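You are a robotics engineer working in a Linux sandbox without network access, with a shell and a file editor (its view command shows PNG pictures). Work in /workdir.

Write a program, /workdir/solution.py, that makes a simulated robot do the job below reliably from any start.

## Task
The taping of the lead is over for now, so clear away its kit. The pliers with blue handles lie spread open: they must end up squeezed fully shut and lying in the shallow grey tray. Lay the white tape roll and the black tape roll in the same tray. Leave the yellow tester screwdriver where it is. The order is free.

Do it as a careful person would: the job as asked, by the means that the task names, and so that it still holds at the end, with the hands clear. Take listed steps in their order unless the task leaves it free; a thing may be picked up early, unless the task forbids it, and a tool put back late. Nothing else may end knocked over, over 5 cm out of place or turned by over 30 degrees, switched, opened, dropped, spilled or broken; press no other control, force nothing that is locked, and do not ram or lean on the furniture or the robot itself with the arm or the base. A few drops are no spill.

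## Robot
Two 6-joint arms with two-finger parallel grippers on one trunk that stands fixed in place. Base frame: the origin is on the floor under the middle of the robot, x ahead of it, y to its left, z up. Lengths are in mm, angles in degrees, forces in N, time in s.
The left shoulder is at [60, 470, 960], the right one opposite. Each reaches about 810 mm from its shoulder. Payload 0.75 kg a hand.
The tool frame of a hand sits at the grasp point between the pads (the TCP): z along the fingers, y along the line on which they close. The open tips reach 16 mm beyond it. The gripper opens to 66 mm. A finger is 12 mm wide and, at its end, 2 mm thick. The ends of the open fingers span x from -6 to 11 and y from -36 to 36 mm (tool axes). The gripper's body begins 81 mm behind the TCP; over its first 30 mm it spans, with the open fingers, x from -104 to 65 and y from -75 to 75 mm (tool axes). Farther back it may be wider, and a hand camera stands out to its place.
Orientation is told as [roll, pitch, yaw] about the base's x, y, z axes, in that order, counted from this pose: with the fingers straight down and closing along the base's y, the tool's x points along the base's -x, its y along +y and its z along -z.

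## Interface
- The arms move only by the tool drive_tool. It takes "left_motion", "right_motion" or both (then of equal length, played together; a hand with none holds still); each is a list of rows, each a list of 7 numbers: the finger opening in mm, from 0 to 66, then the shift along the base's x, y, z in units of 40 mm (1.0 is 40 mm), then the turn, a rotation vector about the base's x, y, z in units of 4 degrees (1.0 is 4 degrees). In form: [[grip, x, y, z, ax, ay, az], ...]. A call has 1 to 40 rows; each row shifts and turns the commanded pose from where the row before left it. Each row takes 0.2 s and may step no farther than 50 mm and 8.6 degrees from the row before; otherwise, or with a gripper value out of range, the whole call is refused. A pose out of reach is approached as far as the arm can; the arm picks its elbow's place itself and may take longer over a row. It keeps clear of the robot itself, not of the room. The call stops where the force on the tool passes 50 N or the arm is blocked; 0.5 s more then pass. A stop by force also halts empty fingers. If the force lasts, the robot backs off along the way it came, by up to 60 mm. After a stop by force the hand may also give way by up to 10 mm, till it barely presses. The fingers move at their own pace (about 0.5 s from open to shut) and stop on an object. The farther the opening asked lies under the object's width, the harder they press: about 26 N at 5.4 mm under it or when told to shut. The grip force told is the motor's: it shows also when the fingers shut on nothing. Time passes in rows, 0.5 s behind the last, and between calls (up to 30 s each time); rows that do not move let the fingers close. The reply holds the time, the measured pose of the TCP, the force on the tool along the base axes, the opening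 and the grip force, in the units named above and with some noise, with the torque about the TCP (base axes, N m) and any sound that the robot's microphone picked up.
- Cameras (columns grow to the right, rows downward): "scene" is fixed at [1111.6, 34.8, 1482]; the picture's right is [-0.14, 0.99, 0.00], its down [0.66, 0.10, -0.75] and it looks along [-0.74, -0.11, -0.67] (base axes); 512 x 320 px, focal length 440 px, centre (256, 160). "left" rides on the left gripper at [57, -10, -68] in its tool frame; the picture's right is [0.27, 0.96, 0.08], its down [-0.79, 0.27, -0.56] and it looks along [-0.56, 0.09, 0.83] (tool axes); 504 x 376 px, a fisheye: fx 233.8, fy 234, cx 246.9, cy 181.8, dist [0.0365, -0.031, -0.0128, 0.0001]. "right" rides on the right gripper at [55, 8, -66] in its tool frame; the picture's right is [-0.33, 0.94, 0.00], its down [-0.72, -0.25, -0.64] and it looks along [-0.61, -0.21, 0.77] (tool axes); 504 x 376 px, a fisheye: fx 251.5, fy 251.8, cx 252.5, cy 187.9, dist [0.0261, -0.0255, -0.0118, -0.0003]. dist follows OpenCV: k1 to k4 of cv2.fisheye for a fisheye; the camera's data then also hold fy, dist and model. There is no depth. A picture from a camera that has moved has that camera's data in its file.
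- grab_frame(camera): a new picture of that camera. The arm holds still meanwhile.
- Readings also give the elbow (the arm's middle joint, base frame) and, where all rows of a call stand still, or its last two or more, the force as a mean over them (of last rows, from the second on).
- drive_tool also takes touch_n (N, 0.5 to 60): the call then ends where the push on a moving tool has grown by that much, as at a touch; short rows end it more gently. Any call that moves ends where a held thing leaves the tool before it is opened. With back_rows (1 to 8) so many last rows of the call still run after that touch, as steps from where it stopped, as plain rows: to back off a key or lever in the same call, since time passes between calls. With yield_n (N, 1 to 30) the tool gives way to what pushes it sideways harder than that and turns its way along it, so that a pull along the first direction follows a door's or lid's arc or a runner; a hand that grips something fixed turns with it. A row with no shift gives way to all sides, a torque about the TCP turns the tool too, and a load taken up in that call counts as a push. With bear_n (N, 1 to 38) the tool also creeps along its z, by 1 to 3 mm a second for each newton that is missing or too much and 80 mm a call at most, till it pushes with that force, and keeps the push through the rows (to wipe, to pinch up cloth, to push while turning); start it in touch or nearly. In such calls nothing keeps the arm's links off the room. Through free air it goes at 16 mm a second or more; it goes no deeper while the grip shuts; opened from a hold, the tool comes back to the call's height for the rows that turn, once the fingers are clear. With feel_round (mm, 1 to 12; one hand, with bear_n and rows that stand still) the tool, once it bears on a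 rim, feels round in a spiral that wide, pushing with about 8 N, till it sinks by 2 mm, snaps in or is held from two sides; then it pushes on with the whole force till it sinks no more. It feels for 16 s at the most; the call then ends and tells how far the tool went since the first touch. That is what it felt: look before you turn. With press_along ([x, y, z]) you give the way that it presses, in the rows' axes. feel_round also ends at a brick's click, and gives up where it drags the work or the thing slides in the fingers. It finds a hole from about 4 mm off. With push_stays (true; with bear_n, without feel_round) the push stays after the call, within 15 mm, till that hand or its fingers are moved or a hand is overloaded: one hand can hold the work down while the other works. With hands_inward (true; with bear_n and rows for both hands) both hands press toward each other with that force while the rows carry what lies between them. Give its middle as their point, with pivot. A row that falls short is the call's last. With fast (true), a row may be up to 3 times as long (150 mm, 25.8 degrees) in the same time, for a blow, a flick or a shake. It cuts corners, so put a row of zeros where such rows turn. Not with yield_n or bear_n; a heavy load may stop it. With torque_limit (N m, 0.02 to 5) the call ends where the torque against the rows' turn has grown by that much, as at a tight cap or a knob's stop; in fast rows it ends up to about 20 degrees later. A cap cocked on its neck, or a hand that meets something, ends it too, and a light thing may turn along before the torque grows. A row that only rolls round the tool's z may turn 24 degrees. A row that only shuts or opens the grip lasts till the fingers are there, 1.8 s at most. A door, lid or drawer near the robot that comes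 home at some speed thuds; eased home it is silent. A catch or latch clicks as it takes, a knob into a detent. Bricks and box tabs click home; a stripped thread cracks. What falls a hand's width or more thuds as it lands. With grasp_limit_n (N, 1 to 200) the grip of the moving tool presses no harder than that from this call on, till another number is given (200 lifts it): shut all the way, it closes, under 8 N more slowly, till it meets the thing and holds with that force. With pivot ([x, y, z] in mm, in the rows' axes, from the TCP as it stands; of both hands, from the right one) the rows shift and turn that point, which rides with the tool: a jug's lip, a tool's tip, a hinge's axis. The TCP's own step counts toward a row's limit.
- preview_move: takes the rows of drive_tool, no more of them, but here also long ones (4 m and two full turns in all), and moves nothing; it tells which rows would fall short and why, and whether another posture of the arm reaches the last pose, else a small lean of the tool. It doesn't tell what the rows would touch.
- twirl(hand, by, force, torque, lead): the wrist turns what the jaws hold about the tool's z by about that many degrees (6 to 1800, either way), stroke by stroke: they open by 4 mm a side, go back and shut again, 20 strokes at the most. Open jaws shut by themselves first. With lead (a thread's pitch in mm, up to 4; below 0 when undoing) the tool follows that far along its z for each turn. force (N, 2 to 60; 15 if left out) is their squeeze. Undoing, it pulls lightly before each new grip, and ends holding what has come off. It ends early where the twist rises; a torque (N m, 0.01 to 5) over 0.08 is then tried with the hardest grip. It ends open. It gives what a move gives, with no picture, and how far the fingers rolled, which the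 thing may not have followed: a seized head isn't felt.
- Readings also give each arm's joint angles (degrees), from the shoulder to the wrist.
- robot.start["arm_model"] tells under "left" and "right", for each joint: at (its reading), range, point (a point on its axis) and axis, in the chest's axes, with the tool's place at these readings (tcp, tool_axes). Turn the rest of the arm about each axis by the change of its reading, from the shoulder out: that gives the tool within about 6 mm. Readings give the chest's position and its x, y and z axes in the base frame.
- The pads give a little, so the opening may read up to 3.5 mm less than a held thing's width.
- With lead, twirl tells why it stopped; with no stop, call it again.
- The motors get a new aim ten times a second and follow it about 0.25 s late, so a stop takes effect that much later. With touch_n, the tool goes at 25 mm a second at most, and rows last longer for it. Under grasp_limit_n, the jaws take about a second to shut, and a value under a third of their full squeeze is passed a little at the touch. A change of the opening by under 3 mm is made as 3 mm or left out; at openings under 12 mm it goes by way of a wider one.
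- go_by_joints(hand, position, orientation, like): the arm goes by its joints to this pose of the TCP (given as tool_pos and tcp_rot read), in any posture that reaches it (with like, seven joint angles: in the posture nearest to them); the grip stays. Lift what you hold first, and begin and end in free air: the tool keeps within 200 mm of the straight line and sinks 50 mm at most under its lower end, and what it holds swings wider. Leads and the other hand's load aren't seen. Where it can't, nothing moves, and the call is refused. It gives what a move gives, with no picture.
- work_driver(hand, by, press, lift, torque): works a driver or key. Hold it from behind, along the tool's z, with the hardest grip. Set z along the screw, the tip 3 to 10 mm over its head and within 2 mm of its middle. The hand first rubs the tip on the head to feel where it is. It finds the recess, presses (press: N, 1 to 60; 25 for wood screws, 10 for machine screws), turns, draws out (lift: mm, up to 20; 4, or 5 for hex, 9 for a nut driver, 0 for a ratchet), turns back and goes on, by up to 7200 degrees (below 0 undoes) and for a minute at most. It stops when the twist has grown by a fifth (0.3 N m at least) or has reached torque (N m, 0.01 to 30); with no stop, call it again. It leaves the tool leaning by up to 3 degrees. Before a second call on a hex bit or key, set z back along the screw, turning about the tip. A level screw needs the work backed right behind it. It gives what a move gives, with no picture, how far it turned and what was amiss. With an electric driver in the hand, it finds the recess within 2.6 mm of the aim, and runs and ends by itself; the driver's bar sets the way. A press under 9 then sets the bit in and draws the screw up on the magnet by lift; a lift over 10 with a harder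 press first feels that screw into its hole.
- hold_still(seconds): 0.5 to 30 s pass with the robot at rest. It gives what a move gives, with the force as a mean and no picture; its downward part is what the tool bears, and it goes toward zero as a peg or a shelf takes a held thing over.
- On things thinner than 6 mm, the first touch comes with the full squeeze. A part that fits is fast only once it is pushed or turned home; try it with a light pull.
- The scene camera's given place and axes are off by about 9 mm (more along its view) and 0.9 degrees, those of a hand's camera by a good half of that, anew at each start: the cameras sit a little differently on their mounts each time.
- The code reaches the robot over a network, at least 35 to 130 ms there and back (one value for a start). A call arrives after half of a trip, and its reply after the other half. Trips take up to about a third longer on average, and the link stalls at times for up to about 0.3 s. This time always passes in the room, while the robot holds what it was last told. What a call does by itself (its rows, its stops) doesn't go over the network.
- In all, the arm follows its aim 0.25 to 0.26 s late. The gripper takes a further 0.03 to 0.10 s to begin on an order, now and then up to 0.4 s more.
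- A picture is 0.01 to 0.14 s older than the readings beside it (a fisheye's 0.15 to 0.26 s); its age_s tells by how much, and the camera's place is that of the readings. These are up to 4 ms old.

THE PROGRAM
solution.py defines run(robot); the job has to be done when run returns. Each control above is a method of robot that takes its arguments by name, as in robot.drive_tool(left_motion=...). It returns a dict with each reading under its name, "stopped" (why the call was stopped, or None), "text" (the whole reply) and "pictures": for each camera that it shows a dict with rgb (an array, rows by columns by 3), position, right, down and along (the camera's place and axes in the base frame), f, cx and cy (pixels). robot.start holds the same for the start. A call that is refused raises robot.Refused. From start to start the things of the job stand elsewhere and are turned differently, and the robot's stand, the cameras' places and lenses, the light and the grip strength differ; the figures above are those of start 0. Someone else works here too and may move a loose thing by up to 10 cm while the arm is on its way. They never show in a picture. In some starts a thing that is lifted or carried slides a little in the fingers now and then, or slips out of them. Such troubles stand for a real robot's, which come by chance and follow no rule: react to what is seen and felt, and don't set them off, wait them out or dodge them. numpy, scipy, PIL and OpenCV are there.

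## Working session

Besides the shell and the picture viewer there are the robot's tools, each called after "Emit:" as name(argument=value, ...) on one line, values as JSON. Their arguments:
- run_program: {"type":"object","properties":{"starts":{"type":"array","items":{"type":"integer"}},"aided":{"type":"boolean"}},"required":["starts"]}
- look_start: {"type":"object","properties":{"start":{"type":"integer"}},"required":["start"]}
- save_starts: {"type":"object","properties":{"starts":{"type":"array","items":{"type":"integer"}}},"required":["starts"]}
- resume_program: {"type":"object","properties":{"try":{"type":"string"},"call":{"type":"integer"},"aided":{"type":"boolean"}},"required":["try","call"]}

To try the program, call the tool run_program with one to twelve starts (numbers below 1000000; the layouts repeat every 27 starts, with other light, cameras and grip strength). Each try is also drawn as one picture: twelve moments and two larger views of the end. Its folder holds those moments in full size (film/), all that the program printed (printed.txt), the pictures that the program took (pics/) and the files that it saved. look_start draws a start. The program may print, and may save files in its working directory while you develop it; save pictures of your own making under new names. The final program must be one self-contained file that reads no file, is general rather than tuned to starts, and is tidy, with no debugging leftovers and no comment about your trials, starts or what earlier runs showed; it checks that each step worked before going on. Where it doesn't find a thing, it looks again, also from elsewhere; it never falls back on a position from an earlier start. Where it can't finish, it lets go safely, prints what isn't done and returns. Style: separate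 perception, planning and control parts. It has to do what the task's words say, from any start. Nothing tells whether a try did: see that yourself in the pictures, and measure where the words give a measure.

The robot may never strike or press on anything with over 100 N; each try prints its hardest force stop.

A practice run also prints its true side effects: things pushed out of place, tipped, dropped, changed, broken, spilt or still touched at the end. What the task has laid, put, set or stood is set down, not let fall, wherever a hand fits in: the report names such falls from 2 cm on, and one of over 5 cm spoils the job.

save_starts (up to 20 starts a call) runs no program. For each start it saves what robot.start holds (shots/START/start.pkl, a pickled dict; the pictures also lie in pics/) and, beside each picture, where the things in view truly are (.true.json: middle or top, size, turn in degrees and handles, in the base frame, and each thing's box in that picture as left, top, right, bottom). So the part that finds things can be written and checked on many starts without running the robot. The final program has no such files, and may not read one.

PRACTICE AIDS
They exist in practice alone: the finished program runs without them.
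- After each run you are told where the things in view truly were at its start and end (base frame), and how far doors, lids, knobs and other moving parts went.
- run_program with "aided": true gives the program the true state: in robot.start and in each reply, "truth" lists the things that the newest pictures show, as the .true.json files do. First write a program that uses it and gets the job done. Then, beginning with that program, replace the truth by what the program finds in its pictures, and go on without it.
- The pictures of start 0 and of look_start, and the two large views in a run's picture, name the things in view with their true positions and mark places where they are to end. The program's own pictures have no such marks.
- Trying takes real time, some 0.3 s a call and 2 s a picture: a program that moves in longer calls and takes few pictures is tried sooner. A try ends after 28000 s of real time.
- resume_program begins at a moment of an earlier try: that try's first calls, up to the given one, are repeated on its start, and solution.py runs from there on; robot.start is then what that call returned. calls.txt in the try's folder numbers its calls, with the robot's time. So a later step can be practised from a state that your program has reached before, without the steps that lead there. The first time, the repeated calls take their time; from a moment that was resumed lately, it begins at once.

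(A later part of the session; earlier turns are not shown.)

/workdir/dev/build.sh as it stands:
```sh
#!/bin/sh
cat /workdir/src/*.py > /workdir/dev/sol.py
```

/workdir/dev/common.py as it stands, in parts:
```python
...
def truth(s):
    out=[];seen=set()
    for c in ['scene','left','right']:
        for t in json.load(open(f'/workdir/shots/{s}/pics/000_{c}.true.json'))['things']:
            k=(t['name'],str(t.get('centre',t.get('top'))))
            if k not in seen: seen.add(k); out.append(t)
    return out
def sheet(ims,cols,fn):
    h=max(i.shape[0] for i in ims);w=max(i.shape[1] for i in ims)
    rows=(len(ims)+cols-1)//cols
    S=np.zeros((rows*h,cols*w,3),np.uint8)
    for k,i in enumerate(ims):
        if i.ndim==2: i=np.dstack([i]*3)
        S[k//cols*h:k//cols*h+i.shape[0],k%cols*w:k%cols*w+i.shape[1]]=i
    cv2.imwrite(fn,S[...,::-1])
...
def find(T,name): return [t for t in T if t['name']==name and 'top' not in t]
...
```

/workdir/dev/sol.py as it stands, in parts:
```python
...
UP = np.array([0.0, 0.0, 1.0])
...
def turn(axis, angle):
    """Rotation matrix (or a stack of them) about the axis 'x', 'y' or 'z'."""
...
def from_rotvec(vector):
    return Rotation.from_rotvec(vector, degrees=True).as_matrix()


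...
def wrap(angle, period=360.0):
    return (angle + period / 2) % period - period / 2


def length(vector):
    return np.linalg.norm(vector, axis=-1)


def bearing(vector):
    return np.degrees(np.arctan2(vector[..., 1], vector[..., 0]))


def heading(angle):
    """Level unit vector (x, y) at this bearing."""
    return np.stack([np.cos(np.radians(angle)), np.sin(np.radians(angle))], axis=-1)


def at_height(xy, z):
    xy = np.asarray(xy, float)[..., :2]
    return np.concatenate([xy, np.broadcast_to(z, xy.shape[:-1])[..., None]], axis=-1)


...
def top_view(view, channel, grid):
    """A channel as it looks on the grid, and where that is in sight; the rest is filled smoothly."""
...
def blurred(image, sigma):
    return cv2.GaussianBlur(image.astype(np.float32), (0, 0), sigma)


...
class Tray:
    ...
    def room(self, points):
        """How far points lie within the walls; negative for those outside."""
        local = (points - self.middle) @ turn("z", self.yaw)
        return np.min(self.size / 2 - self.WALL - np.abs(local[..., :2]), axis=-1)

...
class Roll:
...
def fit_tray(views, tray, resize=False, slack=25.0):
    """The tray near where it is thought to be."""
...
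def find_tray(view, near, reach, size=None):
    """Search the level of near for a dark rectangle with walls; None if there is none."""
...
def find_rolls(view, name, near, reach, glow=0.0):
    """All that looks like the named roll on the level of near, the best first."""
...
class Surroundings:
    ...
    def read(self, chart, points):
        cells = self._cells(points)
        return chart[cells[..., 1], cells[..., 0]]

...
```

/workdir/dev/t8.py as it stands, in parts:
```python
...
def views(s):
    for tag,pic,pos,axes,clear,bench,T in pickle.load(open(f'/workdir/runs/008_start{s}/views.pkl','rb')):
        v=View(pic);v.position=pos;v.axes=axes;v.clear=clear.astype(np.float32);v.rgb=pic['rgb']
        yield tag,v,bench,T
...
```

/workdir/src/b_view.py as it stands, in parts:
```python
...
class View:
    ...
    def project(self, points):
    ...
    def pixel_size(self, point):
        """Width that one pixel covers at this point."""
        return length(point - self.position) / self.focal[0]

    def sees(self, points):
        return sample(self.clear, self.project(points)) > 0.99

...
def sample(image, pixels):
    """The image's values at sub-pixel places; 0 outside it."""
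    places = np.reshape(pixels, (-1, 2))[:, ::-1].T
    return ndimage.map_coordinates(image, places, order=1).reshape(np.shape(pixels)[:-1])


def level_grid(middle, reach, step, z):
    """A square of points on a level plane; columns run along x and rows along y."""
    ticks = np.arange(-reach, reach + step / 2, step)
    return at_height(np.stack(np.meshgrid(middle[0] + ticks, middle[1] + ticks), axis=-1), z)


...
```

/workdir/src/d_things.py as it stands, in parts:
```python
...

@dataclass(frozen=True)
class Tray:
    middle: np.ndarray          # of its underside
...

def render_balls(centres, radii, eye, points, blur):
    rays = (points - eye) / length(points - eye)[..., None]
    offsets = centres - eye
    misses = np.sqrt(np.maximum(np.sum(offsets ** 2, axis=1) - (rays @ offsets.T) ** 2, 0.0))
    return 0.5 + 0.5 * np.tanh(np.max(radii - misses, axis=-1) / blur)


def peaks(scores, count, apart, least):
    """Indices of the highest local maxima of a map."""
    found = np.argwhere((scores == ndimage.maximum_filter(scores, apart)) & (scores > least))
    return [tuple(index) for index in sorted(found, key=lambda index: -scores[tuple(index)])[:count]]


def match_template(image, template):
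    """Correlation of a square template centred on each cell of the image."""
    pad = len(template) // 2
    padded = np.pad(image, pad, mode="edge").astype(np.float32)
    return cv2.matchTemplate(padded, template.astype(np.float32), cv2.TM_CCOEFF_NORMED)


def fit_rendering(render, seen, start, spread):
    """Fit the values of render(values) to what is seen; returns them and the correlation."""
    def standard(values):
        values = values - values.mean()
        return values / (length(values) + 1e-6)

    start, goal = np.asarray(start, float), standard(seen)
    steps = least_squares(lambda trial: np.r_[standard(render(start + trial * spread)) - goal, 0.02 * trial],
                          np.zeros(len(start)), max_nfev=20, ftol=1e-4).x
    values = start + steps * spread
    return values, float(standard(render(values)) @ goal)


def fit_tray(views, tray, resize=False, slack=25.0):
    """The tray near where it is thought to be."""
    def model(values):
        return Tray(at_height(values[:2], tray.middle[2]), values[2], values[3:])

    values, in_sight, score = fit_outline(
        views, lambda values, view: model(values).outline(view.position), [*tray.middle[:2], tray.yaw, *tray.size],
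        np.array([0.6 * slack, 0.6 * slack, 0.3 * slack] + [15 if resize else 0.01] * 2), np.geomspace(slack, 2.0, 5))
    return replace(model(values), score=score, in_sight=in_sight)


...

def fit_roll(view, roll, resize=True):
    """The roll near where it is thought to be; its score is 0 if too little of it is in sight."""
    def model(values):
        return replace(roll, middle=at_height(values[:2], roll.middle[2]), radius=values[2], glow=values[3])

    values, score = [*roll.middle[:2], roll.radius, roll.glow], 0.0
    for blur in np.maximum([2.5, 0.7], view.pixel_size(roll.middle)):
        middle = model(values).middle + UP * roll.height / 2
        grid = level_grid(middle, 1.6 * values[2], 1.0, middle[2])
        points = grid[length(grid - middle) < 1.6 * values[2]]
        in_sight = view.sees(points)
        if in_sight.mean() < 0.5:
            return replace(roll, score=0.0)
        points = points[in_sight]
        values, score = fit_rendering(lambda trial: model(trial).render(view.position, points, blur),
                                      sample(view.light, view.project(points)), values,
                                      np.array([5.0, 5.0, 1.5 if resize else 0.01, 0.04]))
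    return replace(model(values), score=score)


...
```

View /workdir/runs/008_start3/film.png

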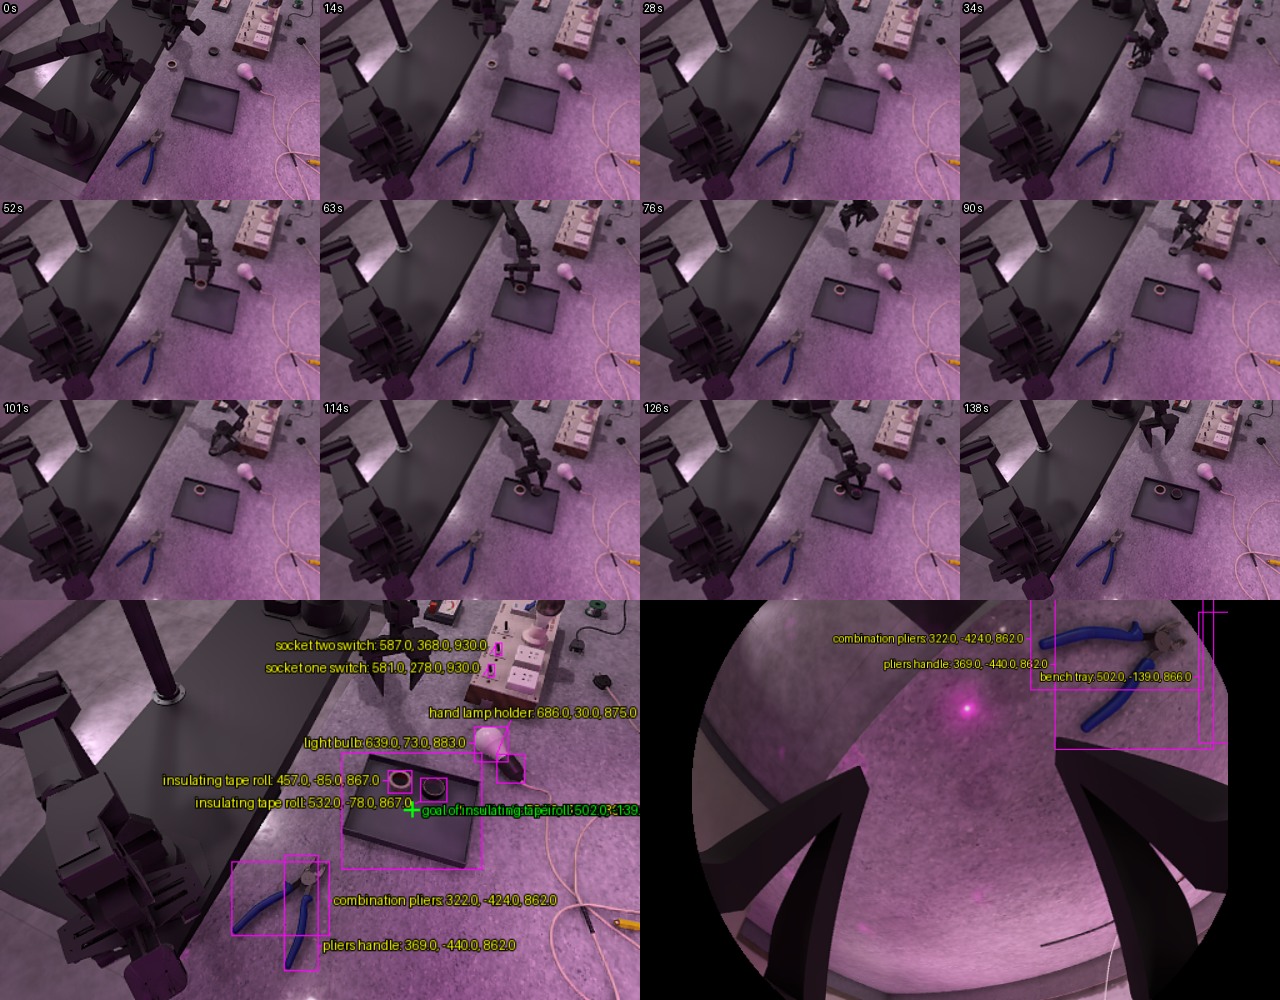

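```bash
cd /workdir/dev && python --version && export OMP_NUM_THREADS=1 OPENBLAS_NUM_THREADS=1 && cat > t9.py <<'E'
from t8 import *
import time
Roll.LOOKS["black roll"]=(0.82,0.885,-0.35,(-0.7,0.1,-0.45,-1.1))
Roll.LOOKS["white roll"]=(0.69,0.74,-0.4,(0.38,-0.3,-0.95,0.0))
for s in (1,3,6):
    T0=truth(s);sizes=sorted(t['size'][0] for t in find(T0,'insulating tape roll'));tr=find(T0,'bench tray')[0]
    for tag,v,bench,T in views(s):
        o=f'{s} {tag:7}'
        t0=Tray(at_height(tr['centre'],bench),tr['yaw']+90,np.array(tr['size'][1::-1]))
        f=fit_tray([v],t0,resize=True)
        o+=f' T {f.score:.2f} {f.in_sight:.2f} {(f.middle-t0.middle)[:2].round()} {f.yaw-t0.yaw:.1f} {(f.size-t0.size).round()}'
        g=find_tray(v,t0.middle+[60,50,0],140,t0.size)
        o+=' find '+(f'{length(g.middle-t0.middle):.0f}' if g else '-')
        for n,sz in zip(Roll.LOOKS,sizes):
            t=[t for t in find(T,'insulating tape roll') if t['size'][0]==sz]
            if not t or t[0]['foot_top_z'][0]>tr['foot_top_z'][0]+10: continue
            c=at_height(t[0]['centre'],bench)
            if not v.sees(c): continue
            F=find_rolls(v,n,c,200,.5*(t0.room(c)>0))
            g=[f for f in F if length(f.middle-c)<22];b=[f for f in F if length(f.middle-c)>=22]
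            o+=f' | {n[0]} '+(f'{g[0].score:.2f} {2*g[0].radius-sz:.0f} g{g[0].glow:.1f}' if g else 'NONE')+(f' ({b[0].score:.2f})' if b else '')
        print(o)
E
time python t9.py
```

```text
Python 3.13.15
1 tray    T 0.84 0.85 [4. 1.] -0.7 [-5. -5.] find 6 | w 0.95 -1 g0.1 (0.70)
1 tray    T 0.86 0.85 [3. 1.] -0.4 [-7. -6.] find 2 | w 0.91 -2 g0.2 (0.65)
1 high    T 0.84 0.61 [-0.  5.] -0.0 [-0. -5.] find 3 | w 0.94 -0 g0.1 | b 0.86 -2 g0.1 (0.62)
1 high    T 0.91 0.26 [-1.  3.] -0.0 [-2. -0.] find - | w 0.90 -0 g0.0 (0.68) | b 0.75 -2 g0.1 (0.58)
1 mid     T 0.64 0.10 [-0.  2.] 0.5 [0. 1.] find - | w 0.86 -0 g0.1 (0.82)
1 hover   T 1.00 0.03 [-0.  2.] -0.0 [-0.  1.] find - | w 0.84 -0 g0.1 (0.79)
1 held    T 0.78 0.07 [-0.  2.] -0.1 [-0.  1.] find -
1 held    T 0.90 0.57 [2. 1.] 0.1 [-6. -3.] find 1
1 placed  T 0.85 0.71 [-1. -1.] 0.7 [-2. -3.] find 3 | w 0.96 1 g0.2 (0.66)
1 high    T 0.80 0.11 [-0.  2.] -0.1 [-2. -1.] find - | w NONE | b 0.72 -2 g0.1 (0.66)
1 high    T 1.00 0.03 [-0.  4.] -0.4 [0. 2.] find - | b NONE (0.52)
1 mid     T 0.00 0.00 [0. 0.] 0.0 [0. 0.] find - | b 0.63 -1 g0.0 (0.65)
1 hover   T 0.00 0.00 [0. 0.] 0.0 [0. 0.] find - | b 0.61 -1 g0.0 (0.70)
1 held    T 0.00 0.00 [0. 0.] 0.0 [0. 0.] find -
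1 held    T 0.69 0.40 [1. 1.] 0.9 [10. -2.] find - | w NONE
1 placed  T 0.69 0.67 [5. 4.] 0.4 [-0. -5.] find 5 | w 0.95 1 g0.3 (0.67) | b NONE (0.76)
1 end     T 0.86 0.75 [-2.  1.] 0.0 [-6. -5.] find 6 | w 0.96 -0 g0.3 (0.62) | b NONE (0.88)
3 tray    T 0.94 0.76 [ 1. -5.] 0.9 [ 1. -1.] find 5
3 tray    T 0.90 0.82 [ 2. -5.] 0.3 [-3. -3.] find 7 | b 0.78 1 g0.1 (0.51)
3 high    T 0.89 0.70 [-1. -6.] 0.3 [-2. -3.] find 5 | w 0.92 1 g0.1 (0.62) | b 0.92 -1 g0.1 (0.68)
3 high    T 0.93 0.91 [-2. -4.] 0.2 [-3. -6.] find 6 | w 0.91 0 g0.0 (0.54) | b 0.90 -1 g0.1 (0.60)
3 mid     T 0.73 0.24 [2. 0.] 0.3 [-1. -0.] find - | w 0.90 0 g-0.0
3 hover   T 0.62 0.18 [-6. -0.] -1.7 [ 3. -0.] find - | w 0.89 1 g-0.0 (0.58)
3 held    T 0.79 0.18 [-1. -0.] -0.8 [0. 0.] find -
3 held    T 0.45 0.60 [-11. -15.] -1.9 [11.  2.] find -
3 placed  T 0.84 0.74 [-11. -19.] 1.1 [-4. -1.] find 22 | w 0.93 2 g0.3
3 high    T 0.00 0.01 [-0.  1.] 0.3 [0. 0.] find - | b 0.79 -0 g0.2 (0.72)
3 high    T 0.85 0.10 [ 4. -2.] 2.2 [-2. -1.] find - | b 0.51 -4 g-0.1 (0.65)
3 mid     T 0.95 0.74 [-8. -1.] 0.2 [  4. -15.] find 11 | b 0.75 -0 g-0.1 (0.83)
3 hover   T 0.85 0.45 [-12. -16.] -0.3 [11. -3.] find 26 | b 0.76 0 g-0.0 (0.68)
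3 held    T 0.78 0.56 [-12. -12.] -0.3 [ 14. -12.] find 19
3 held    T 0.35 0.46 [ 44. -17.] 2.3 [30. -1.] find -
3 placed  T 0.89 0.59 [ 15. -26.] 1.6 [-19.  11.] find 31 | b 0.79 4 g0.3 (0.82)
3 end     T 0.85 0.79 [ -5. -10.] -0.8 [-8. -2.] find 10 | w 0.93 0 g0.2 (0.58) | b 0.87 1 g0.3 (0.77)
6 tray    T 0.89 0.65 [-6.  3.] 0.5 [-15. -12.] find 15 | w 0.87 -3 g0.0 (0.74) | b 0.92 -9 g-0.3
6 tray    T 0.96 0.71 [-4.  3.] 0.8 [-12. -11.] find - | w 0.90 -3 g-0.0 (0.60)
6 high    T 0.77 0.35 [4. 1.] 0.1 [-10.  -9.] find - | w 0.88 -1 g-0.0 (0.61) | b 0.87 -4 g0.1 (0.64)
6 high    T 0.90 0.22 [-2.  2.] -0.3 [-4. -3.] find - | w 0.91 -0 g0.0 (0.64) | b 0.94 -3 g0.2
6 mid     T 0.00 0.00 [0. 0.] 0.0 [0. 0.] find - | w 0.91 1 g-0.0 (0.72) | b 0.85 -1 g0.1 (0.63)
6 hover   T 0.00 0.00 [0. 0.] 0.0 [0. 0.] find - | w 0.90 0 g-0.0 (0.83) | b 0.89 -2 g0.1 (0.74)
6 held    T 0.00 0.00 [0. 0.] 0.0 [0. 0.] find - | b 0.87 -2 g0.1 (0.69)
6 held    T 0.88 0.35 [-1. 22.] 0.3 [-17. -16.] find - | b NONE (0.91)
6 placed  T 0.98 0.32 [-0.  8.] 1.3 [-7. -5.] find - | b 0.92 -4 g-0.1 (0.88)
6 high    T 0.86 0.32 [-0.  0.] 0.1 [-14. -14.] find - | b 0.81 -4 g0.0 (0.66)
6 high    T 0.71 0.28 [1. 4.] -0.1 [-12.  -9.] find - | b 0.84 -3 g0.0 (0.56)
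6 mid     T 0.00 0.00 [0. 0.] 0.0 [0. 0.] find - | b 0.69 -1 g0.0 (0.75)
6 hover   T 0.00 0.00 [0. 0.] 0.0 [0. 0.] find - | b 0.83 -1 g-0.0 (0.70)
6 held    T 0.00 0.00 [0. 0.] 0.0 [0. 0.] find -
6 held    T 0.80 0.41 [22. -1.] 0.7 [-36.   1.] find - | w 0.89 4 g0.3 (0.73)
6 placed  T 0.94 0.35 [0. 6.] 1.5 [2. 4.] find -
6 end     T 0.90 0.57 [2. 5.] 1.0 [-3. -4.] find 6 | w 0.83 1 g0.4 (0.60) | b 0.80 1 g0.4
real	1m49.931s
user	1m48.502s
sys	0m0.243s
```

```bash
cd /workdir && python - <<'E'
import re
p='src/d_things.py'
s=open(p).read()
a=s.index('@dataclass(frozen=True)\nclass Roll:');b=s.index('def render_balls')
new='''@dataclass(frozen=True, kw_only=True)
class Thing:
    name: str
    middle: np.ndarray          # on its underside, below the place where it is gripped
    yaw: float = 0.0
    lean: tuple = (0.0, 0.0)    # rotation vector about x and y
    scale: float = 1.0
    score: float = 0.0

    @property
    def attitude(self):
        return from_rotvec([*self.lean, 0.0]) @ turn("z", self.yaw)

    @property
    def height(self):
        return self.USUAL_HEIGHT * self.scale


@dataclass(frozen=True, kw_only=True)
class Roll(Thing):
    glow: float = 0.0           # how much lighter it looks against its ground than against the bench

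    USUAL_RADIUS, USUAL_HEIGHT = 24.5, 17.3
    TRAY_GLOW = 0.4
    VARIES = {"glow": 0.05}     # what is fitted besides place and size, with its usual spread
    # Radii of the hole and of the core as shares of the roll's; then the log brightness, against the
    # bench, of the ground in the hole, and of the tape's face, the core's face, the inner and outer wall.
    LOOKS = {"white roll": (0.69, 0.74, -0.4, (0.38, -0.3, -0.95, 0.0)),
             "black roll": (0.81, 0.875, -0.35, (-0.7, 0.1, -0.45, -1.0))}

    @property
    def radius(self):
        return self.USUAL_RADIUS * self.scale

    def discs(self):
        """The footprint as discs: their centres and radii."""
        return (self.middle + self.attitude[:, 2] * self.height / 2)[None], np.array([self.radius])

    def patch(self, blur):
        """Points on and around the roll, and the sector that each lies in."""
        middle = self.discs()[0][0]
        grid = level_grid(middle, 1.6 * self.radius, 0.5 + 0.3 * blur, middle[2])
        points = grid[length(grid - middle) < 1.6 * self.radius]
        return points, (bearing(points - middle) % 360 // 30).astype(int)

    @staticmethod
    def seen(view, points):
        return sample(view.light, view.project(points))

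    def render(self, eye, points, blur):
        """The log brightness that a camera at eye sees in the direction of each point."""
        hole, core, ground, shades = self.LOOKS[self.name]
        tape_face, core_face, inner, outer = np.add(shades, self.glow)
        attitude = self.attitude
        eye, rays = (eye - self.middle) @ attitude, (points - eye) @ attitude
        top, foot = (eye[:2] + rays[..., :2] * (height - eye[2]) / rays[..., 2:] for height in (self.height, 0.0))
        way = foot - top
        share = np.clip(-np.sum(top * way, axis=-1) / (np.sum(way * way, axis=-1) + 1e-9), 0, 1)

        def within(offsets, part):
            return 0.5 + 0.5 * np.tanh((part * self.radius - length(offsets)) / blur)

        shade = outer * within(top + share[..., None] * way, 1.0)
        shade += (tape_face - shade) * within(top, 1.0)
        shade += (core_face - shade) * within(top, core)
        return shade + (inner + (ground - inner) * within(foot, hole) - shade) * within(top, hole)


def ball_chain(knots, count):
    """Evenly spaced balls (x, y, radius) through the given ones."""
    knots = np.array(knots, float)
    run = np.r_[0.0, np.cumsum(length(np.diff(knots[:, :2], axis=0)))]
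    return np.stack([np.interp(np.linspace(0, run[-1], count), run, knot) for knot in knots.T], axis=1)


@dataclass(frozen=True, kw_only=True)
class Pliers(Thing):
    """Their yaw is the bearing from the jaws to the handles."""
    name: str = "pliers"
    spread: float = 0.0         # angle by which they stand open

    # The shut pliers as balls: distance behind the pivot, distance off the middle line, radius.
    HANDLE = np.vstack([ball_chain([[36, 9.6, 5.7], [42, 9.6, 6.0], [52, 11.6, 5.9], [64, 15.8, 7.0],
                                    [80, 19.7, 6.9], [100, 23.4, 7.2], [125, 23.0, 6.7], [151.3, 21.9, 5.7]], 30),
                        ball_chain([[37.4, 10.9, 7.7], [33.9, 19.1, 3.8]], 4)])
    HEAD = ball_chain([[-43, 0, 6], [-20, 0, 13], [0, 0, 14], [25, 0, 12]], 7)
    GRIP = 40.0
    USUAL_HEIGHT = 15.0
    VARIES = {"yaw": 6.0, "spread": 8.0}

    def discs(self, with_head=True):
        """Centres and radii of the balls that make up the pliers, or only their blue handles."""
        half = self.HANDLE @ turn("z", self.spread / 2).T
        balls = np.vstack([half, half * [1, -1, 1]] + ([self.HEAD] if with_head else []))
        local = at_height((balls[:, :2] - [self.GRIP, 0.0]) * self.scale, self.height / 2)
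        return self.middle + local @ self.attitude.T, balls[:, 2] * self.scale

    def patch(self, blur):
        """Points on and around the handles, all in one sector."""
        centres, _ = self.discs(with_head=False)
        grid = level_grid(centres.mean(axis=0), 130, 1.0 + blur / 2, centres[:, 2].mean())
        points = grid[cKDTree(centres[:, :2]).query(grid[..., :2])[0] < 13 + 3 * blur]
        return points, np.zeros(len(points), int)

    @staticmethod
    def seen(view, points):
        """From 0 for the ground's colour to 1 for the handles'."""
        blue = sample(view.blue, view.project(points))
        full = max(np.percentile(blue, 92), 0.3)
        none = max(np.percentile(blue, 25), 0.0)
        return np.clip(((blue - none) / max(full - none, 0.15) - 0.15) / 0.7, 0, 1)

    def render(self, eye, points, blur):
        """1 where a camera at eye sees a handle in the direction of a point, else 0."""
        return render_balls(*self.discs(with_head=False), eye, points, blur)


'''
s=s[:a]+new+s[b:]
a=s.index('def fit_rendering');b=s.index('def fit_tray')
s=s[:a]+s[b:]
a=s.index('def fit_roll')
s=s[:a]+'''def fit_rendering(view, thing, blur, flat):
    """One round of fit_thing, with the model blurred by so many mm."""
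    points, sectors = thing.patch(blur)
    in_sight = view.sees(points)
    if in_sight.mean() < 0.4:
        return replace(thing, score=0.0)
    points, sectors = points[in_sight], sectors[in_sight]
    counts = np.bincount(sectors)

    def model(steps):
        rise, lean, growth = (0.0, 0.0, 0.05 * steps[-1]) if flat else (6 * steps[-1], 6 * steps[-3:-1], 0.0)
        varied = {name: getattr(thing, name) + spread * step
                  for (name, spread), step in zip(thing.VARIES.items(), steps[2:])}
        return replace(thing, middle=thing.middle + [6 * steps[0], 6 * steps[1], rise],
                       lean=np.add(thing.lean, lean), scale=thing.scale + growth, **varied)

    def standard(values):
        """Without each sector's own brightness and, unless it is faint, its own contrast."""
        values = values - np.bincount(sectors, values)[sectors] / counts[sectors]
        return values / np.sqrt((np.bincount(sectors, values ** 2)[sectors] / counts[sectors] + 0.003) * len(values))

    def drawn(steps):
        return standard(model(steps).render(view.position, points, blur))

    seen = standard(thing.seen(view, points))
    steps = least_squares(lambda trial: np.r_[drawn(trial) - seen, 0.02 * trial],
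                          np.zeros(len(thing.VARIES) + (3 if flat else 5)), max_nfev=20, ftol=1e-3).x
    return replace(model(steps), score=float(drawn(steps) @ seen))


def fit_thing(view, thing, flat=True):
    """The thing near where it is thought to be; its score is 0 if too little of it is in sight.

    If it is taken to lie flat on its level, its size is measured; otherwise its height and its lean.
    """
    for blur in (2.5, 0.6):
        thing = fit_rendering(view, thing, max(blur, 1.2 * view.pixel_size(thing.middle)), flat)
    return thing if abs(thing.scale - 1) < 0.22 else replace(thing, score=0.0)


def find_rolls(view, name, near, reach, glow=0.0):
    """All that looks like the named roll on the level of near, the best first."""
    step = np.clip(1.2 * view.pixel_size(near), 1.2, 2.0)
    half = int(38 / step)

    def detail(image):
        return np.tanh((image - blurred(image, 3.0)) / 0.2)

    usual = Roll(name=name, middle=near, glow=glow)
    grid = level_grid(near, reach + half * step, step, near[2] + usual.height)
    light, seen = top_view(view, view.light, grid)
    details, scales = detail(light) * seen, (0.88, 0.96, 1.04, 1.12)
    scores = np.zeros((len(scales),) + light.shape)
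    tile = int(np.clip(0.3 * (view.position[2] - near[2]) / step, 20, 80))
    for row, column in product(range(half, len(grid) - half, tile), repeat=2):
        rows, columns = (slice(first, min(first + tile, len(grid) - half)) for first in (row, column))
        if seen[rows, columns].any():
            middle = grid[rows, columns].mean(axis=(0, 1))
            patch = details[rows.start - half:rows.stop + half, columns.start - half:columns.stop + half]
            for chart, scale in zip(scores, scales):
                template = replace(usual, middle=at_height(middle, near[2]), scale=scale).render(
                    view.position, level_grid(middle, half * step, step, middle[2]), max(step, view.pixel_size(middle)))
                chart[rows, columns] = match_template(patch, detail(template))[half:-half, half:-half]
    fits = [fit_thing(view, replace(usual, middle=at_height(grid[cell], near[2]),
                                    scale=scales[scores.argmax(axis=0)[cell]]))
            for cell in peaks(scores.max(axis=0), 6, half, 0.2)]
    return sorted((fit for fit in fits if fit.score > 0.3), key=lambda fit: -fit.score)


def find_pliers(view, near, reach):
    """All that looks like two blue handles, open or shut, on the level of near; the best first."""
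    step = 3.0
    grid = level_grid(near, reach + 130, step, near[2] + Pliers.USUAL_HEIGHT / 2)
    blue, _ = top_view(view, view.blue, grid)
    blue = np.clip(blue, 0.1, 0.55)
    blue = ndimage.gaussian_filter(blue - ndimage.grey_opening(blue, 15), 1.2)
    enough = ndimage.maximum_filter(blue, 31) > 0.1
    guesses = []
    for yaw, spread in product(range(0, 360, 10), (0.0, 12.0, 25.0)):
        usual = Pliers(middle=at_height(-50 * heading(yaw), 0.0), yaw=yaw, spread=spread)
        template = usual.render(1e4 * UP, level_grid((0, 0), 96, step, 0.0), 5.0)
        scores = match_template(blue, template) * enough
        cell = np.unravel_index(scores.argmax(), scores.shape)
        guesses.append(replace(usual, middle=at_height(grid[cell] + usual.middle, near[2]), score=scores[cell]))
    guesses.sort(key=lambda guess: -guess.score)
    turned = [guess for guess in guesses if abs(wrap(guess.yaw - guesses[0].yaw)) > 90]
    fits = [fit_thing(view, guess) for guess in guesses[:3] + turned[:1] if guess.score > 0.25]
    return sorted((fit for fit in fits if fit.score > 0.7 and -5 < fit.spread < 40), key=lambda fit: -fit.score)
'''
open(p,'w').write(s)
E
dev/build.sh; cd dev; export OMP_NUM_THREADS=1 OPENBLAS_NUM_THREADS=1; cat > t9.py <<'E'
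from t8 import *
import time
from multiprocessing import Pool
def one(s):
    T0=truth(s);sizes=sorted(t['size'][0] for t in find(T0,'insulating tape roll'));tr=find(T0,'bench tray')[0];O=[]
    for tag,v,bench,T in views(s):
        o=f'{s} {tag:7}'
        t0=Tray(at_height(tr['centre'],bench),tr['yaw']+90,np.array(tr['size'][1::-1]))
        if tag=='held': continue
        for n,sz in zip(Roll.LOOKS,sizes):
            t=[t for t in find(T,'insulating tape roll') if t['size'][0]==sz]
            if not t: continue
            c=at_height(t[0]['centre'],bench)
            if not v.sees(c): continue
            t1=time.time()
            F=find_rolls(v,n,c,200,.4*(t0.room(c)>0))
            g=[f for f in F if length(f.middle-c)<22];b=[f for f in F if length(f.middle-c)>=22]
            o+=f' | {n[0]} '+(f'{g[0].score:.2f} {2*g[0].radius-sz:.0f} g{g[0].glow:.1f}' if g else 'NONE')+(f' ({b[0].score:.2f} {(b[0].middle-c)[:2].round()})' if b else '')+f' {time.time()-t1:.1f}s'
        O.append(o)
    return '\n'.join(O)
for o in Pool(2).imap(one,(1,3,6)): print(o)
E
time python t9.py
```

```text
1 tray    | w 0.87 -2 g0.1 (0.54 [  69. -124.]) 0.6s
1 tray    | w 0.84 -3 g0.3 (0.55 [196.  31.]) 0.6s
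1 high    | w 0.93 -0 g0.0 (0.79 [ 63. 110.]) 0.7s | b 0.85 -2 g-0.0 (0.75 [ -58. -104.]) 1.0s
1 high    | w 0.90 -1 g0.0 (0.79 [ 62. 110.]) 0.7s | b 0.80 -2 g0.1 (0.72 [ -60. -105.]) 0.8s
1 mid     | w 0.89 -0 g-0.0 0.5s
1 hover   | w 0.89 -0 g-0.1 0.6s
1 placed  | w 0.94 1 g0.2 (0.55 [-136.  -37.]) 0.6s
1 high    | w NONE (0.34 [-18.  63.]) 0.3s | b 0.80 -1 g0.1 (0.42 [140. 113.]) 1.0s
1 high    | b 0.59 -1 g-0.1 (0.45 [160.  21.]) 0.8s
1 mid     | b 0.70 -1 g0.1 (0.44 [57. 62.]) 0.8s
1 hover   | b 0.70 -1 g0.1 (0.43 [56. 59.]) 1.2s
1 placed  | w 0.93 1 g0.3 (0.48 [122.  49.]) 1.1s | b 0.54 1 g0.3 (0.70 [64. 36.]) 0.8s
1 end     | w 0.95 -0 g0.3 (0.35 [-54. -30.]) 1.0s | b 0.53 1 g0.4 (0.88 [58. 31.]) 0.6s
3 tray   
3 tray    | b 0.73 2 g0.0 (0.54 [115.  65.]) 0.6s
3 high    | w 0.91 1 g0.0 (0.81 [171. 162.]) 0.7s | b 0.78 -2 g-0.3 (0.71 [-169. -175.]) 0.6s
3 high    | w 0.87 0 g0.0 (0.78 [169. 160.]) 0.9s | b 0.82 -1 g-0.1 (0.69 [-169. -176.]) 0.6s
3 mid     | w 0.83 0 g0.0 (0.39 [-50. 102.]) 0.6s
3 hover   | w 0.81 1 g-0.0 (0.46 [-39. 124.]) 0.9s
3 placed  | w 0.93 2 g0.3 (0.42 [140.  25.]) 1.4s
3 high    | b 0.81 -0 g0.1 0.7s
3 high    | b 0.71 0 g0.1 (0.56 [182. -82.]) 0.8s
3 mid     | b 0.73 0 g-0.1 1.0s
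3 hover   | b 0.69 1 g-0.0 1.2s
3 placed  | b 0.74 5 g0.3 (0.52 [179. 104.]) 1.2s
3 end     | w 0.92 0 g0.2 (0.45 [207. 173.]) 0.9s | b 0.70 1 g0.2 0.8s
6 tray    | w 0.83 -9 g0.3 (0.89 [ 49. -86.]) 0.4s | b 0.83 -11 g-0.4 (0.68 [-75.  70.]) 0.1s
6 tray    | w 0.82 -3 g0.1 0.2s
6 high    | w 0.83 -1 g0.0 (0.76 [ 59. -85.]) 0.8s | b 0.77 -3 g-0.1 0.9s
6 high    | w 0.86 -0 g0.0 (0.34 [  24. -155.]) 0.7s | b 0.83 -4 g0.1 (0.35 [ -55. -187.]) 0.8s
6 mid     | w 0.83 1 g0.0 (0.74 [ 65. -82.]) 1.2s | b 0.70 -1 g-0.1 (0.33 [198.  38.]) 1.3s
6 hover   | w 0.79 1 g-0.0 (0.66 [ 65. -78.]) 1.3s | b 0.71 -2 g-0.1 (0.52 [224. -62.]) 1.1s
6 placed  | b 0.75 -4 g-0.4 (0.58 [196.  16.]) 0.8s
6 high    | b 0.76 -5 g-0.3 (0.42 [184.  -0.]) 0.7s
6 high    | b 0.77 -3 g-0.1 (0.38 [206. -34.]) 0.6s
6 mid     | b 0.70 -1 g-0.1 (0.40 [ 106. -143.]) 1.1s
6 hover   | b 0.75 -1 g-0.2 (0.43 [179.   6.]) 1.5s
6 placed 
6 end     | w 0.87 1 g0.5 (0.49 [ 77. -60.]) 0.6s | b 0.68 2 g0.4 (0.82 [-71.  74.]) 0.5s
real	0m28.747s
user	0m41.541s
sys	0m0.458s
```

```bash
cd /workdir/dev; export OMP_NUM_THREADS=1 OPENBLAS_NUM_THREADS=1; cat > t10.py <<'E'
from t8 import *
ims=[]
for s in (1,3,6):
    T0=truth(s);sizes=sorted(t['size'][0] for t in find(T0,'insulating tape roll'));tr=find(T0,'bench tray')[0]
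    for tag,v,bench,T in views(s):
        if tag not in('mid','hover','end','placed'): continue
        t0=Tray(at_height(tr['centre'],bench),tr['yaw']+90,np.array(tr['size'][1::-1]))
        n,sz='black roll',sizes[1]
        t=[t for t in find(T,'insulating tape roll') if t['size'][0]==sz]
        if not t: continue
        c=at_height(t[0]['centre'],bench)
        if not v.sees(c): continue
        F=[f for f in find_rolls(v,n,c,30,.4*(t0.room(c)>0)) if length(f.middle-c)<22]
        if not F: continue
        f=F[0];g=level_grid(f.middle,40,.4,f.middle[2]+f.height);uv=v.project(g).astype(np.float32)
        im=cv2.remap(v.rgb,uv[...,0],uv[...,1],cv2.INTER_CUBIC);k=110/np.median(im.mean(2));im=np.clip(im*k,0,255).astype(np.uint8)
        m=np.clip(110*np.exp(f.render(v.position,g,.6)),0,255).astype(np.uint8)
        cv2.putText(im,f'{s}{tag} {f.score:.2f}',(2,12),0,.45,(0,255,0));ims+=[im,m]
sheet(ims,8,'/workdir/out/b.png')
E
python t10.py
```

```text
(no output)
```

View /workdir/out/b.png

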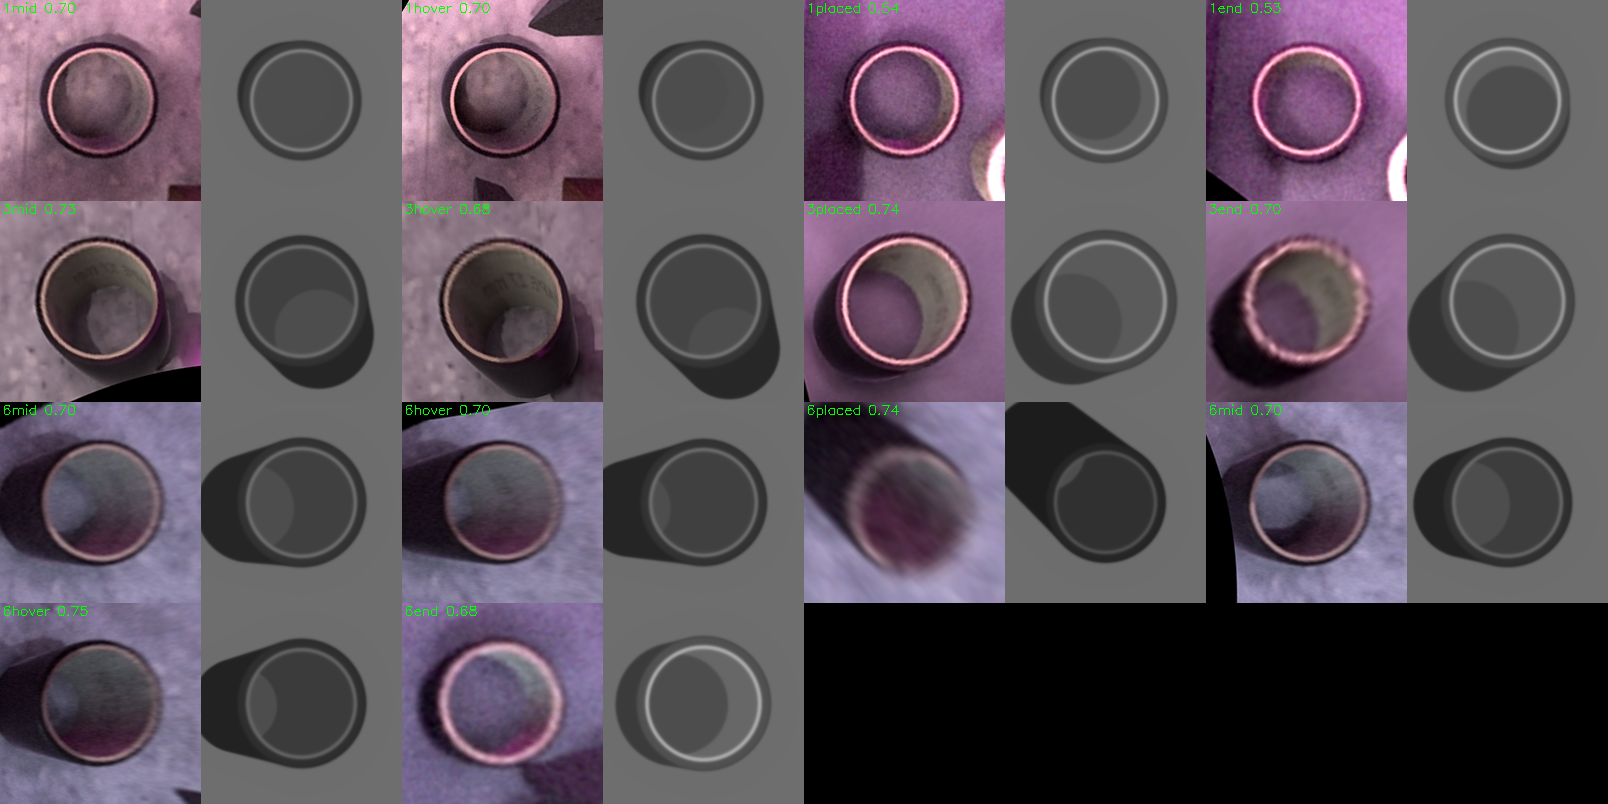

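```bash
cd /workdir && python - <<'E'
p='src/d_things.py'
s=open(p).read()
old=s[s.index("        shade = outer * within(top + share"):s.index("def ball_chain")]
new='''        nearest = top + share[..., None] * way
        around = self.HALO * np.exp(-np.maximum(length(nearest) - self.radius, 0.0) / 5.0)
        rings = [around + (outer - around) * within(nearest, 1.0), tape_face, core_face,
                 inner + (ground - inner) * within(foot, hole)]
        return rings[0] + sum((inside - outside) * within(top, part)
                              for outside, inside, part in zip(rings, rings[1:], (1.0, core, hole)))


'''
s=s.replace(old,new).replace("    TRAY_GLOW = 0.4\n","    TRAY_GLOW, HALO = 0.4, -0.25\n")
open(p,'w').write(s)
E
dev/build.sh; cd dev; export OMP_NUM_THREADS=1 OPENBLAS_NUM_THREADS=1; cat > t11.py <<'E'
from t8 import *
from multiprocessing import Pool
def tune(k):
  n=list(Roll.LOOKS)[k];D=[]
  for s in (1,3,6):
    T0=truth(s);sizes=sorted(t['size'][0] for t in find(T0,'insulating tape roll'));tr=find(T0,'bench tray')[0]
    for tag,v,bench,T in views(s):
        if tag not in('mid','hover','end','placed','high'): continue
        t0=Tray(at_height(tr['centre'],bench),tr['yaw']+90,np.array(tr['size'][1::-1]))
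        t=[t for t in find(T,'insulating tape roll') if t['size'][0]==sizes[k]]
        if not t: continue
        c=at_height(t[0]['centre'],bench)
        if not v.sees(c): continue
        F=[f for f in find_rolls(v,n,c,30,.4*(t0.room(c)>0)) if length(f.middle-c)<22]
        if F: D.append([v,F[0],t0.room(c)>0,sizes[k]])
  for it in range(3):
    C=[]
    for v,f,intray,_ in D:
        P,S=f.patch(1);ok=v.sees(P);P=P[ok];S=S[ok];C.append((P,S,f.seen(v,P)))
    def res(x):
        Roll.LOOKS[n]=(x[0],x[1],x[2],tuple(x[3:7]));Roll.HALO=x[7];o=[]
        for (v,f,intray,_),(P,S,L) in zip(D,C):
            r=replace(f,glow=x[8]*intray).render(v.position,P,max(.5,x[9]*v.pixel_size(f.middle)))-L
            o.append(r-np.bincount(S,r)[S]/np.bincount(S)[S])
        return np.concatenate(o+[[(x[1]-x[0]-.065)*1e3]])
    b=Roll.LOOKS[n];r=least_squares(res,np.r_[b[:3],b[3],Roll.HALO,.4,1.2]);res(r.x)
    for d in D: d[1]=fit_thing(d[0],replace(d[1],glow=r.x[8]*d[2]))
    print(n,r.x.round(3).tolist(),r.fun.std().round(3),np.array([d[1].score for d in D]),np.array([2*d[1].radius-d[3] for d in D]).round(),flush=True)
Pool(2).map(tune,(0,1))
E
time python t11.py
```

```text
white roll [0.652, 0.718, -0.509, 0.366, -1.225, -1.224, -0.193, -0.353, 0.348, 1.98] 0.169 [0.93 0.91 0.91 0.91 0.96 0.82 0.95 0.96 0.92 0.9  0.84 0.83 0.94 0.94 0.84 0.87 0.84 0.79 0.88] [-0. -0. -0. -0.  1. -7.  1.  0.  1.  0.  1.  1.  2.  1. -1.  0.  1.  1.  2.]
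white roll [0.65, 0.715, -0.509, 0.357, -1.225, -1.225, -0.2, -0.355, 0.347, 1.949] 0.169 [0.93 0.91 0.91 0.91 0.96 0.   0.95 0.96 0.92 0.9  0.84 0.83 0.94 0.94 0.84 0.87 0.84 0.8  0.88] [-0. -0. -0. -0.  1. -8.  1.  0.  1.  1.  1.  1.  2.  1. -1.  1.  1.  1.  2.]
black roll [0.823, 0.888, -0.343, -0.743, 0.252, -0.581, -1.079, -0.11, 0.271, 1.873] 0.2 [0.86 0.8  0.81 0.54 0.71 0.69 0.62 0.61 0.74 0.84 0.8  0.72 0.61 0.75 0.79 0.75 0.7  0.84 0.64 0.72 0.73 0.73 0.72 0.6  0.78 0.72] [-2. -2. -2. -2. -1. -1.  1.  0. -4. -1. -0. -1. -4.  1.  4.  1. -7. -4. -5. -2. -5. -7. -6. -6. -1.  1.]
white roll [0.648, 0.714, -0.51, 0.352, -1.223, -1.225, -0.208, -0.357, 0.347, 1.941] 0.169 [0.93 0.91 0.91 0.91 0.96 0.   0.95 0.96 0.92 0.9  0.84 0.83 0.94 0.94 0.84 0.88 0.84 0.8  0.88] [ 0. -0. -0.  0.  1. -8.  1.  0.  1.  1.  1.  1.  2.  1. -0.  1.  1.  1.  2.]
black roll [0.834, 0.899, -0.351, -0.766, 0.241, -0.583, -1.087, -0.143, 0.274, 1.677] 0.196 [0.87 0.81 0.82 0.54 0.73 0.71 0.63 0.61 0.74 0.85 0.82 0.73 0.61 0.76 0.8  0.76 0.7  0.84 0.64 0.72 0.73 0.72 0.73 0.6  0.78 0.72] [-2. -2. -2. -2. -2. -2.  0.  0. -4. -2. -1. -1. -4.  0.  3.  0. -6. -4. -5. -2. -6. -7. -6. -6. -1.  0.]
black roll [0.842, 0.908, -0.36, -0.787, 0.231, -0.582, -1.103, -0.184, 0.274, 1.608] 0.194 [0.87 0.81 0.82 0.54 0.74 0.72 0.63 0.61 0.74 0.85 0.83 0.74 0.61 0.77 0.8  0.75 0.7  0.84 0.64 0.72 0.72 0.72 0.73 0.6  0.78 0.72] [-2. -3. -2. -2. -2. -2. -0. -0. -4. -2. -1. -1. -5. -0.  3.  0. -6. -4. -6. -3. -7. -7. -6. -6. -2. -0.]
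real	0m20.007s
user	0m31.991s
sys	0m0.958s
```

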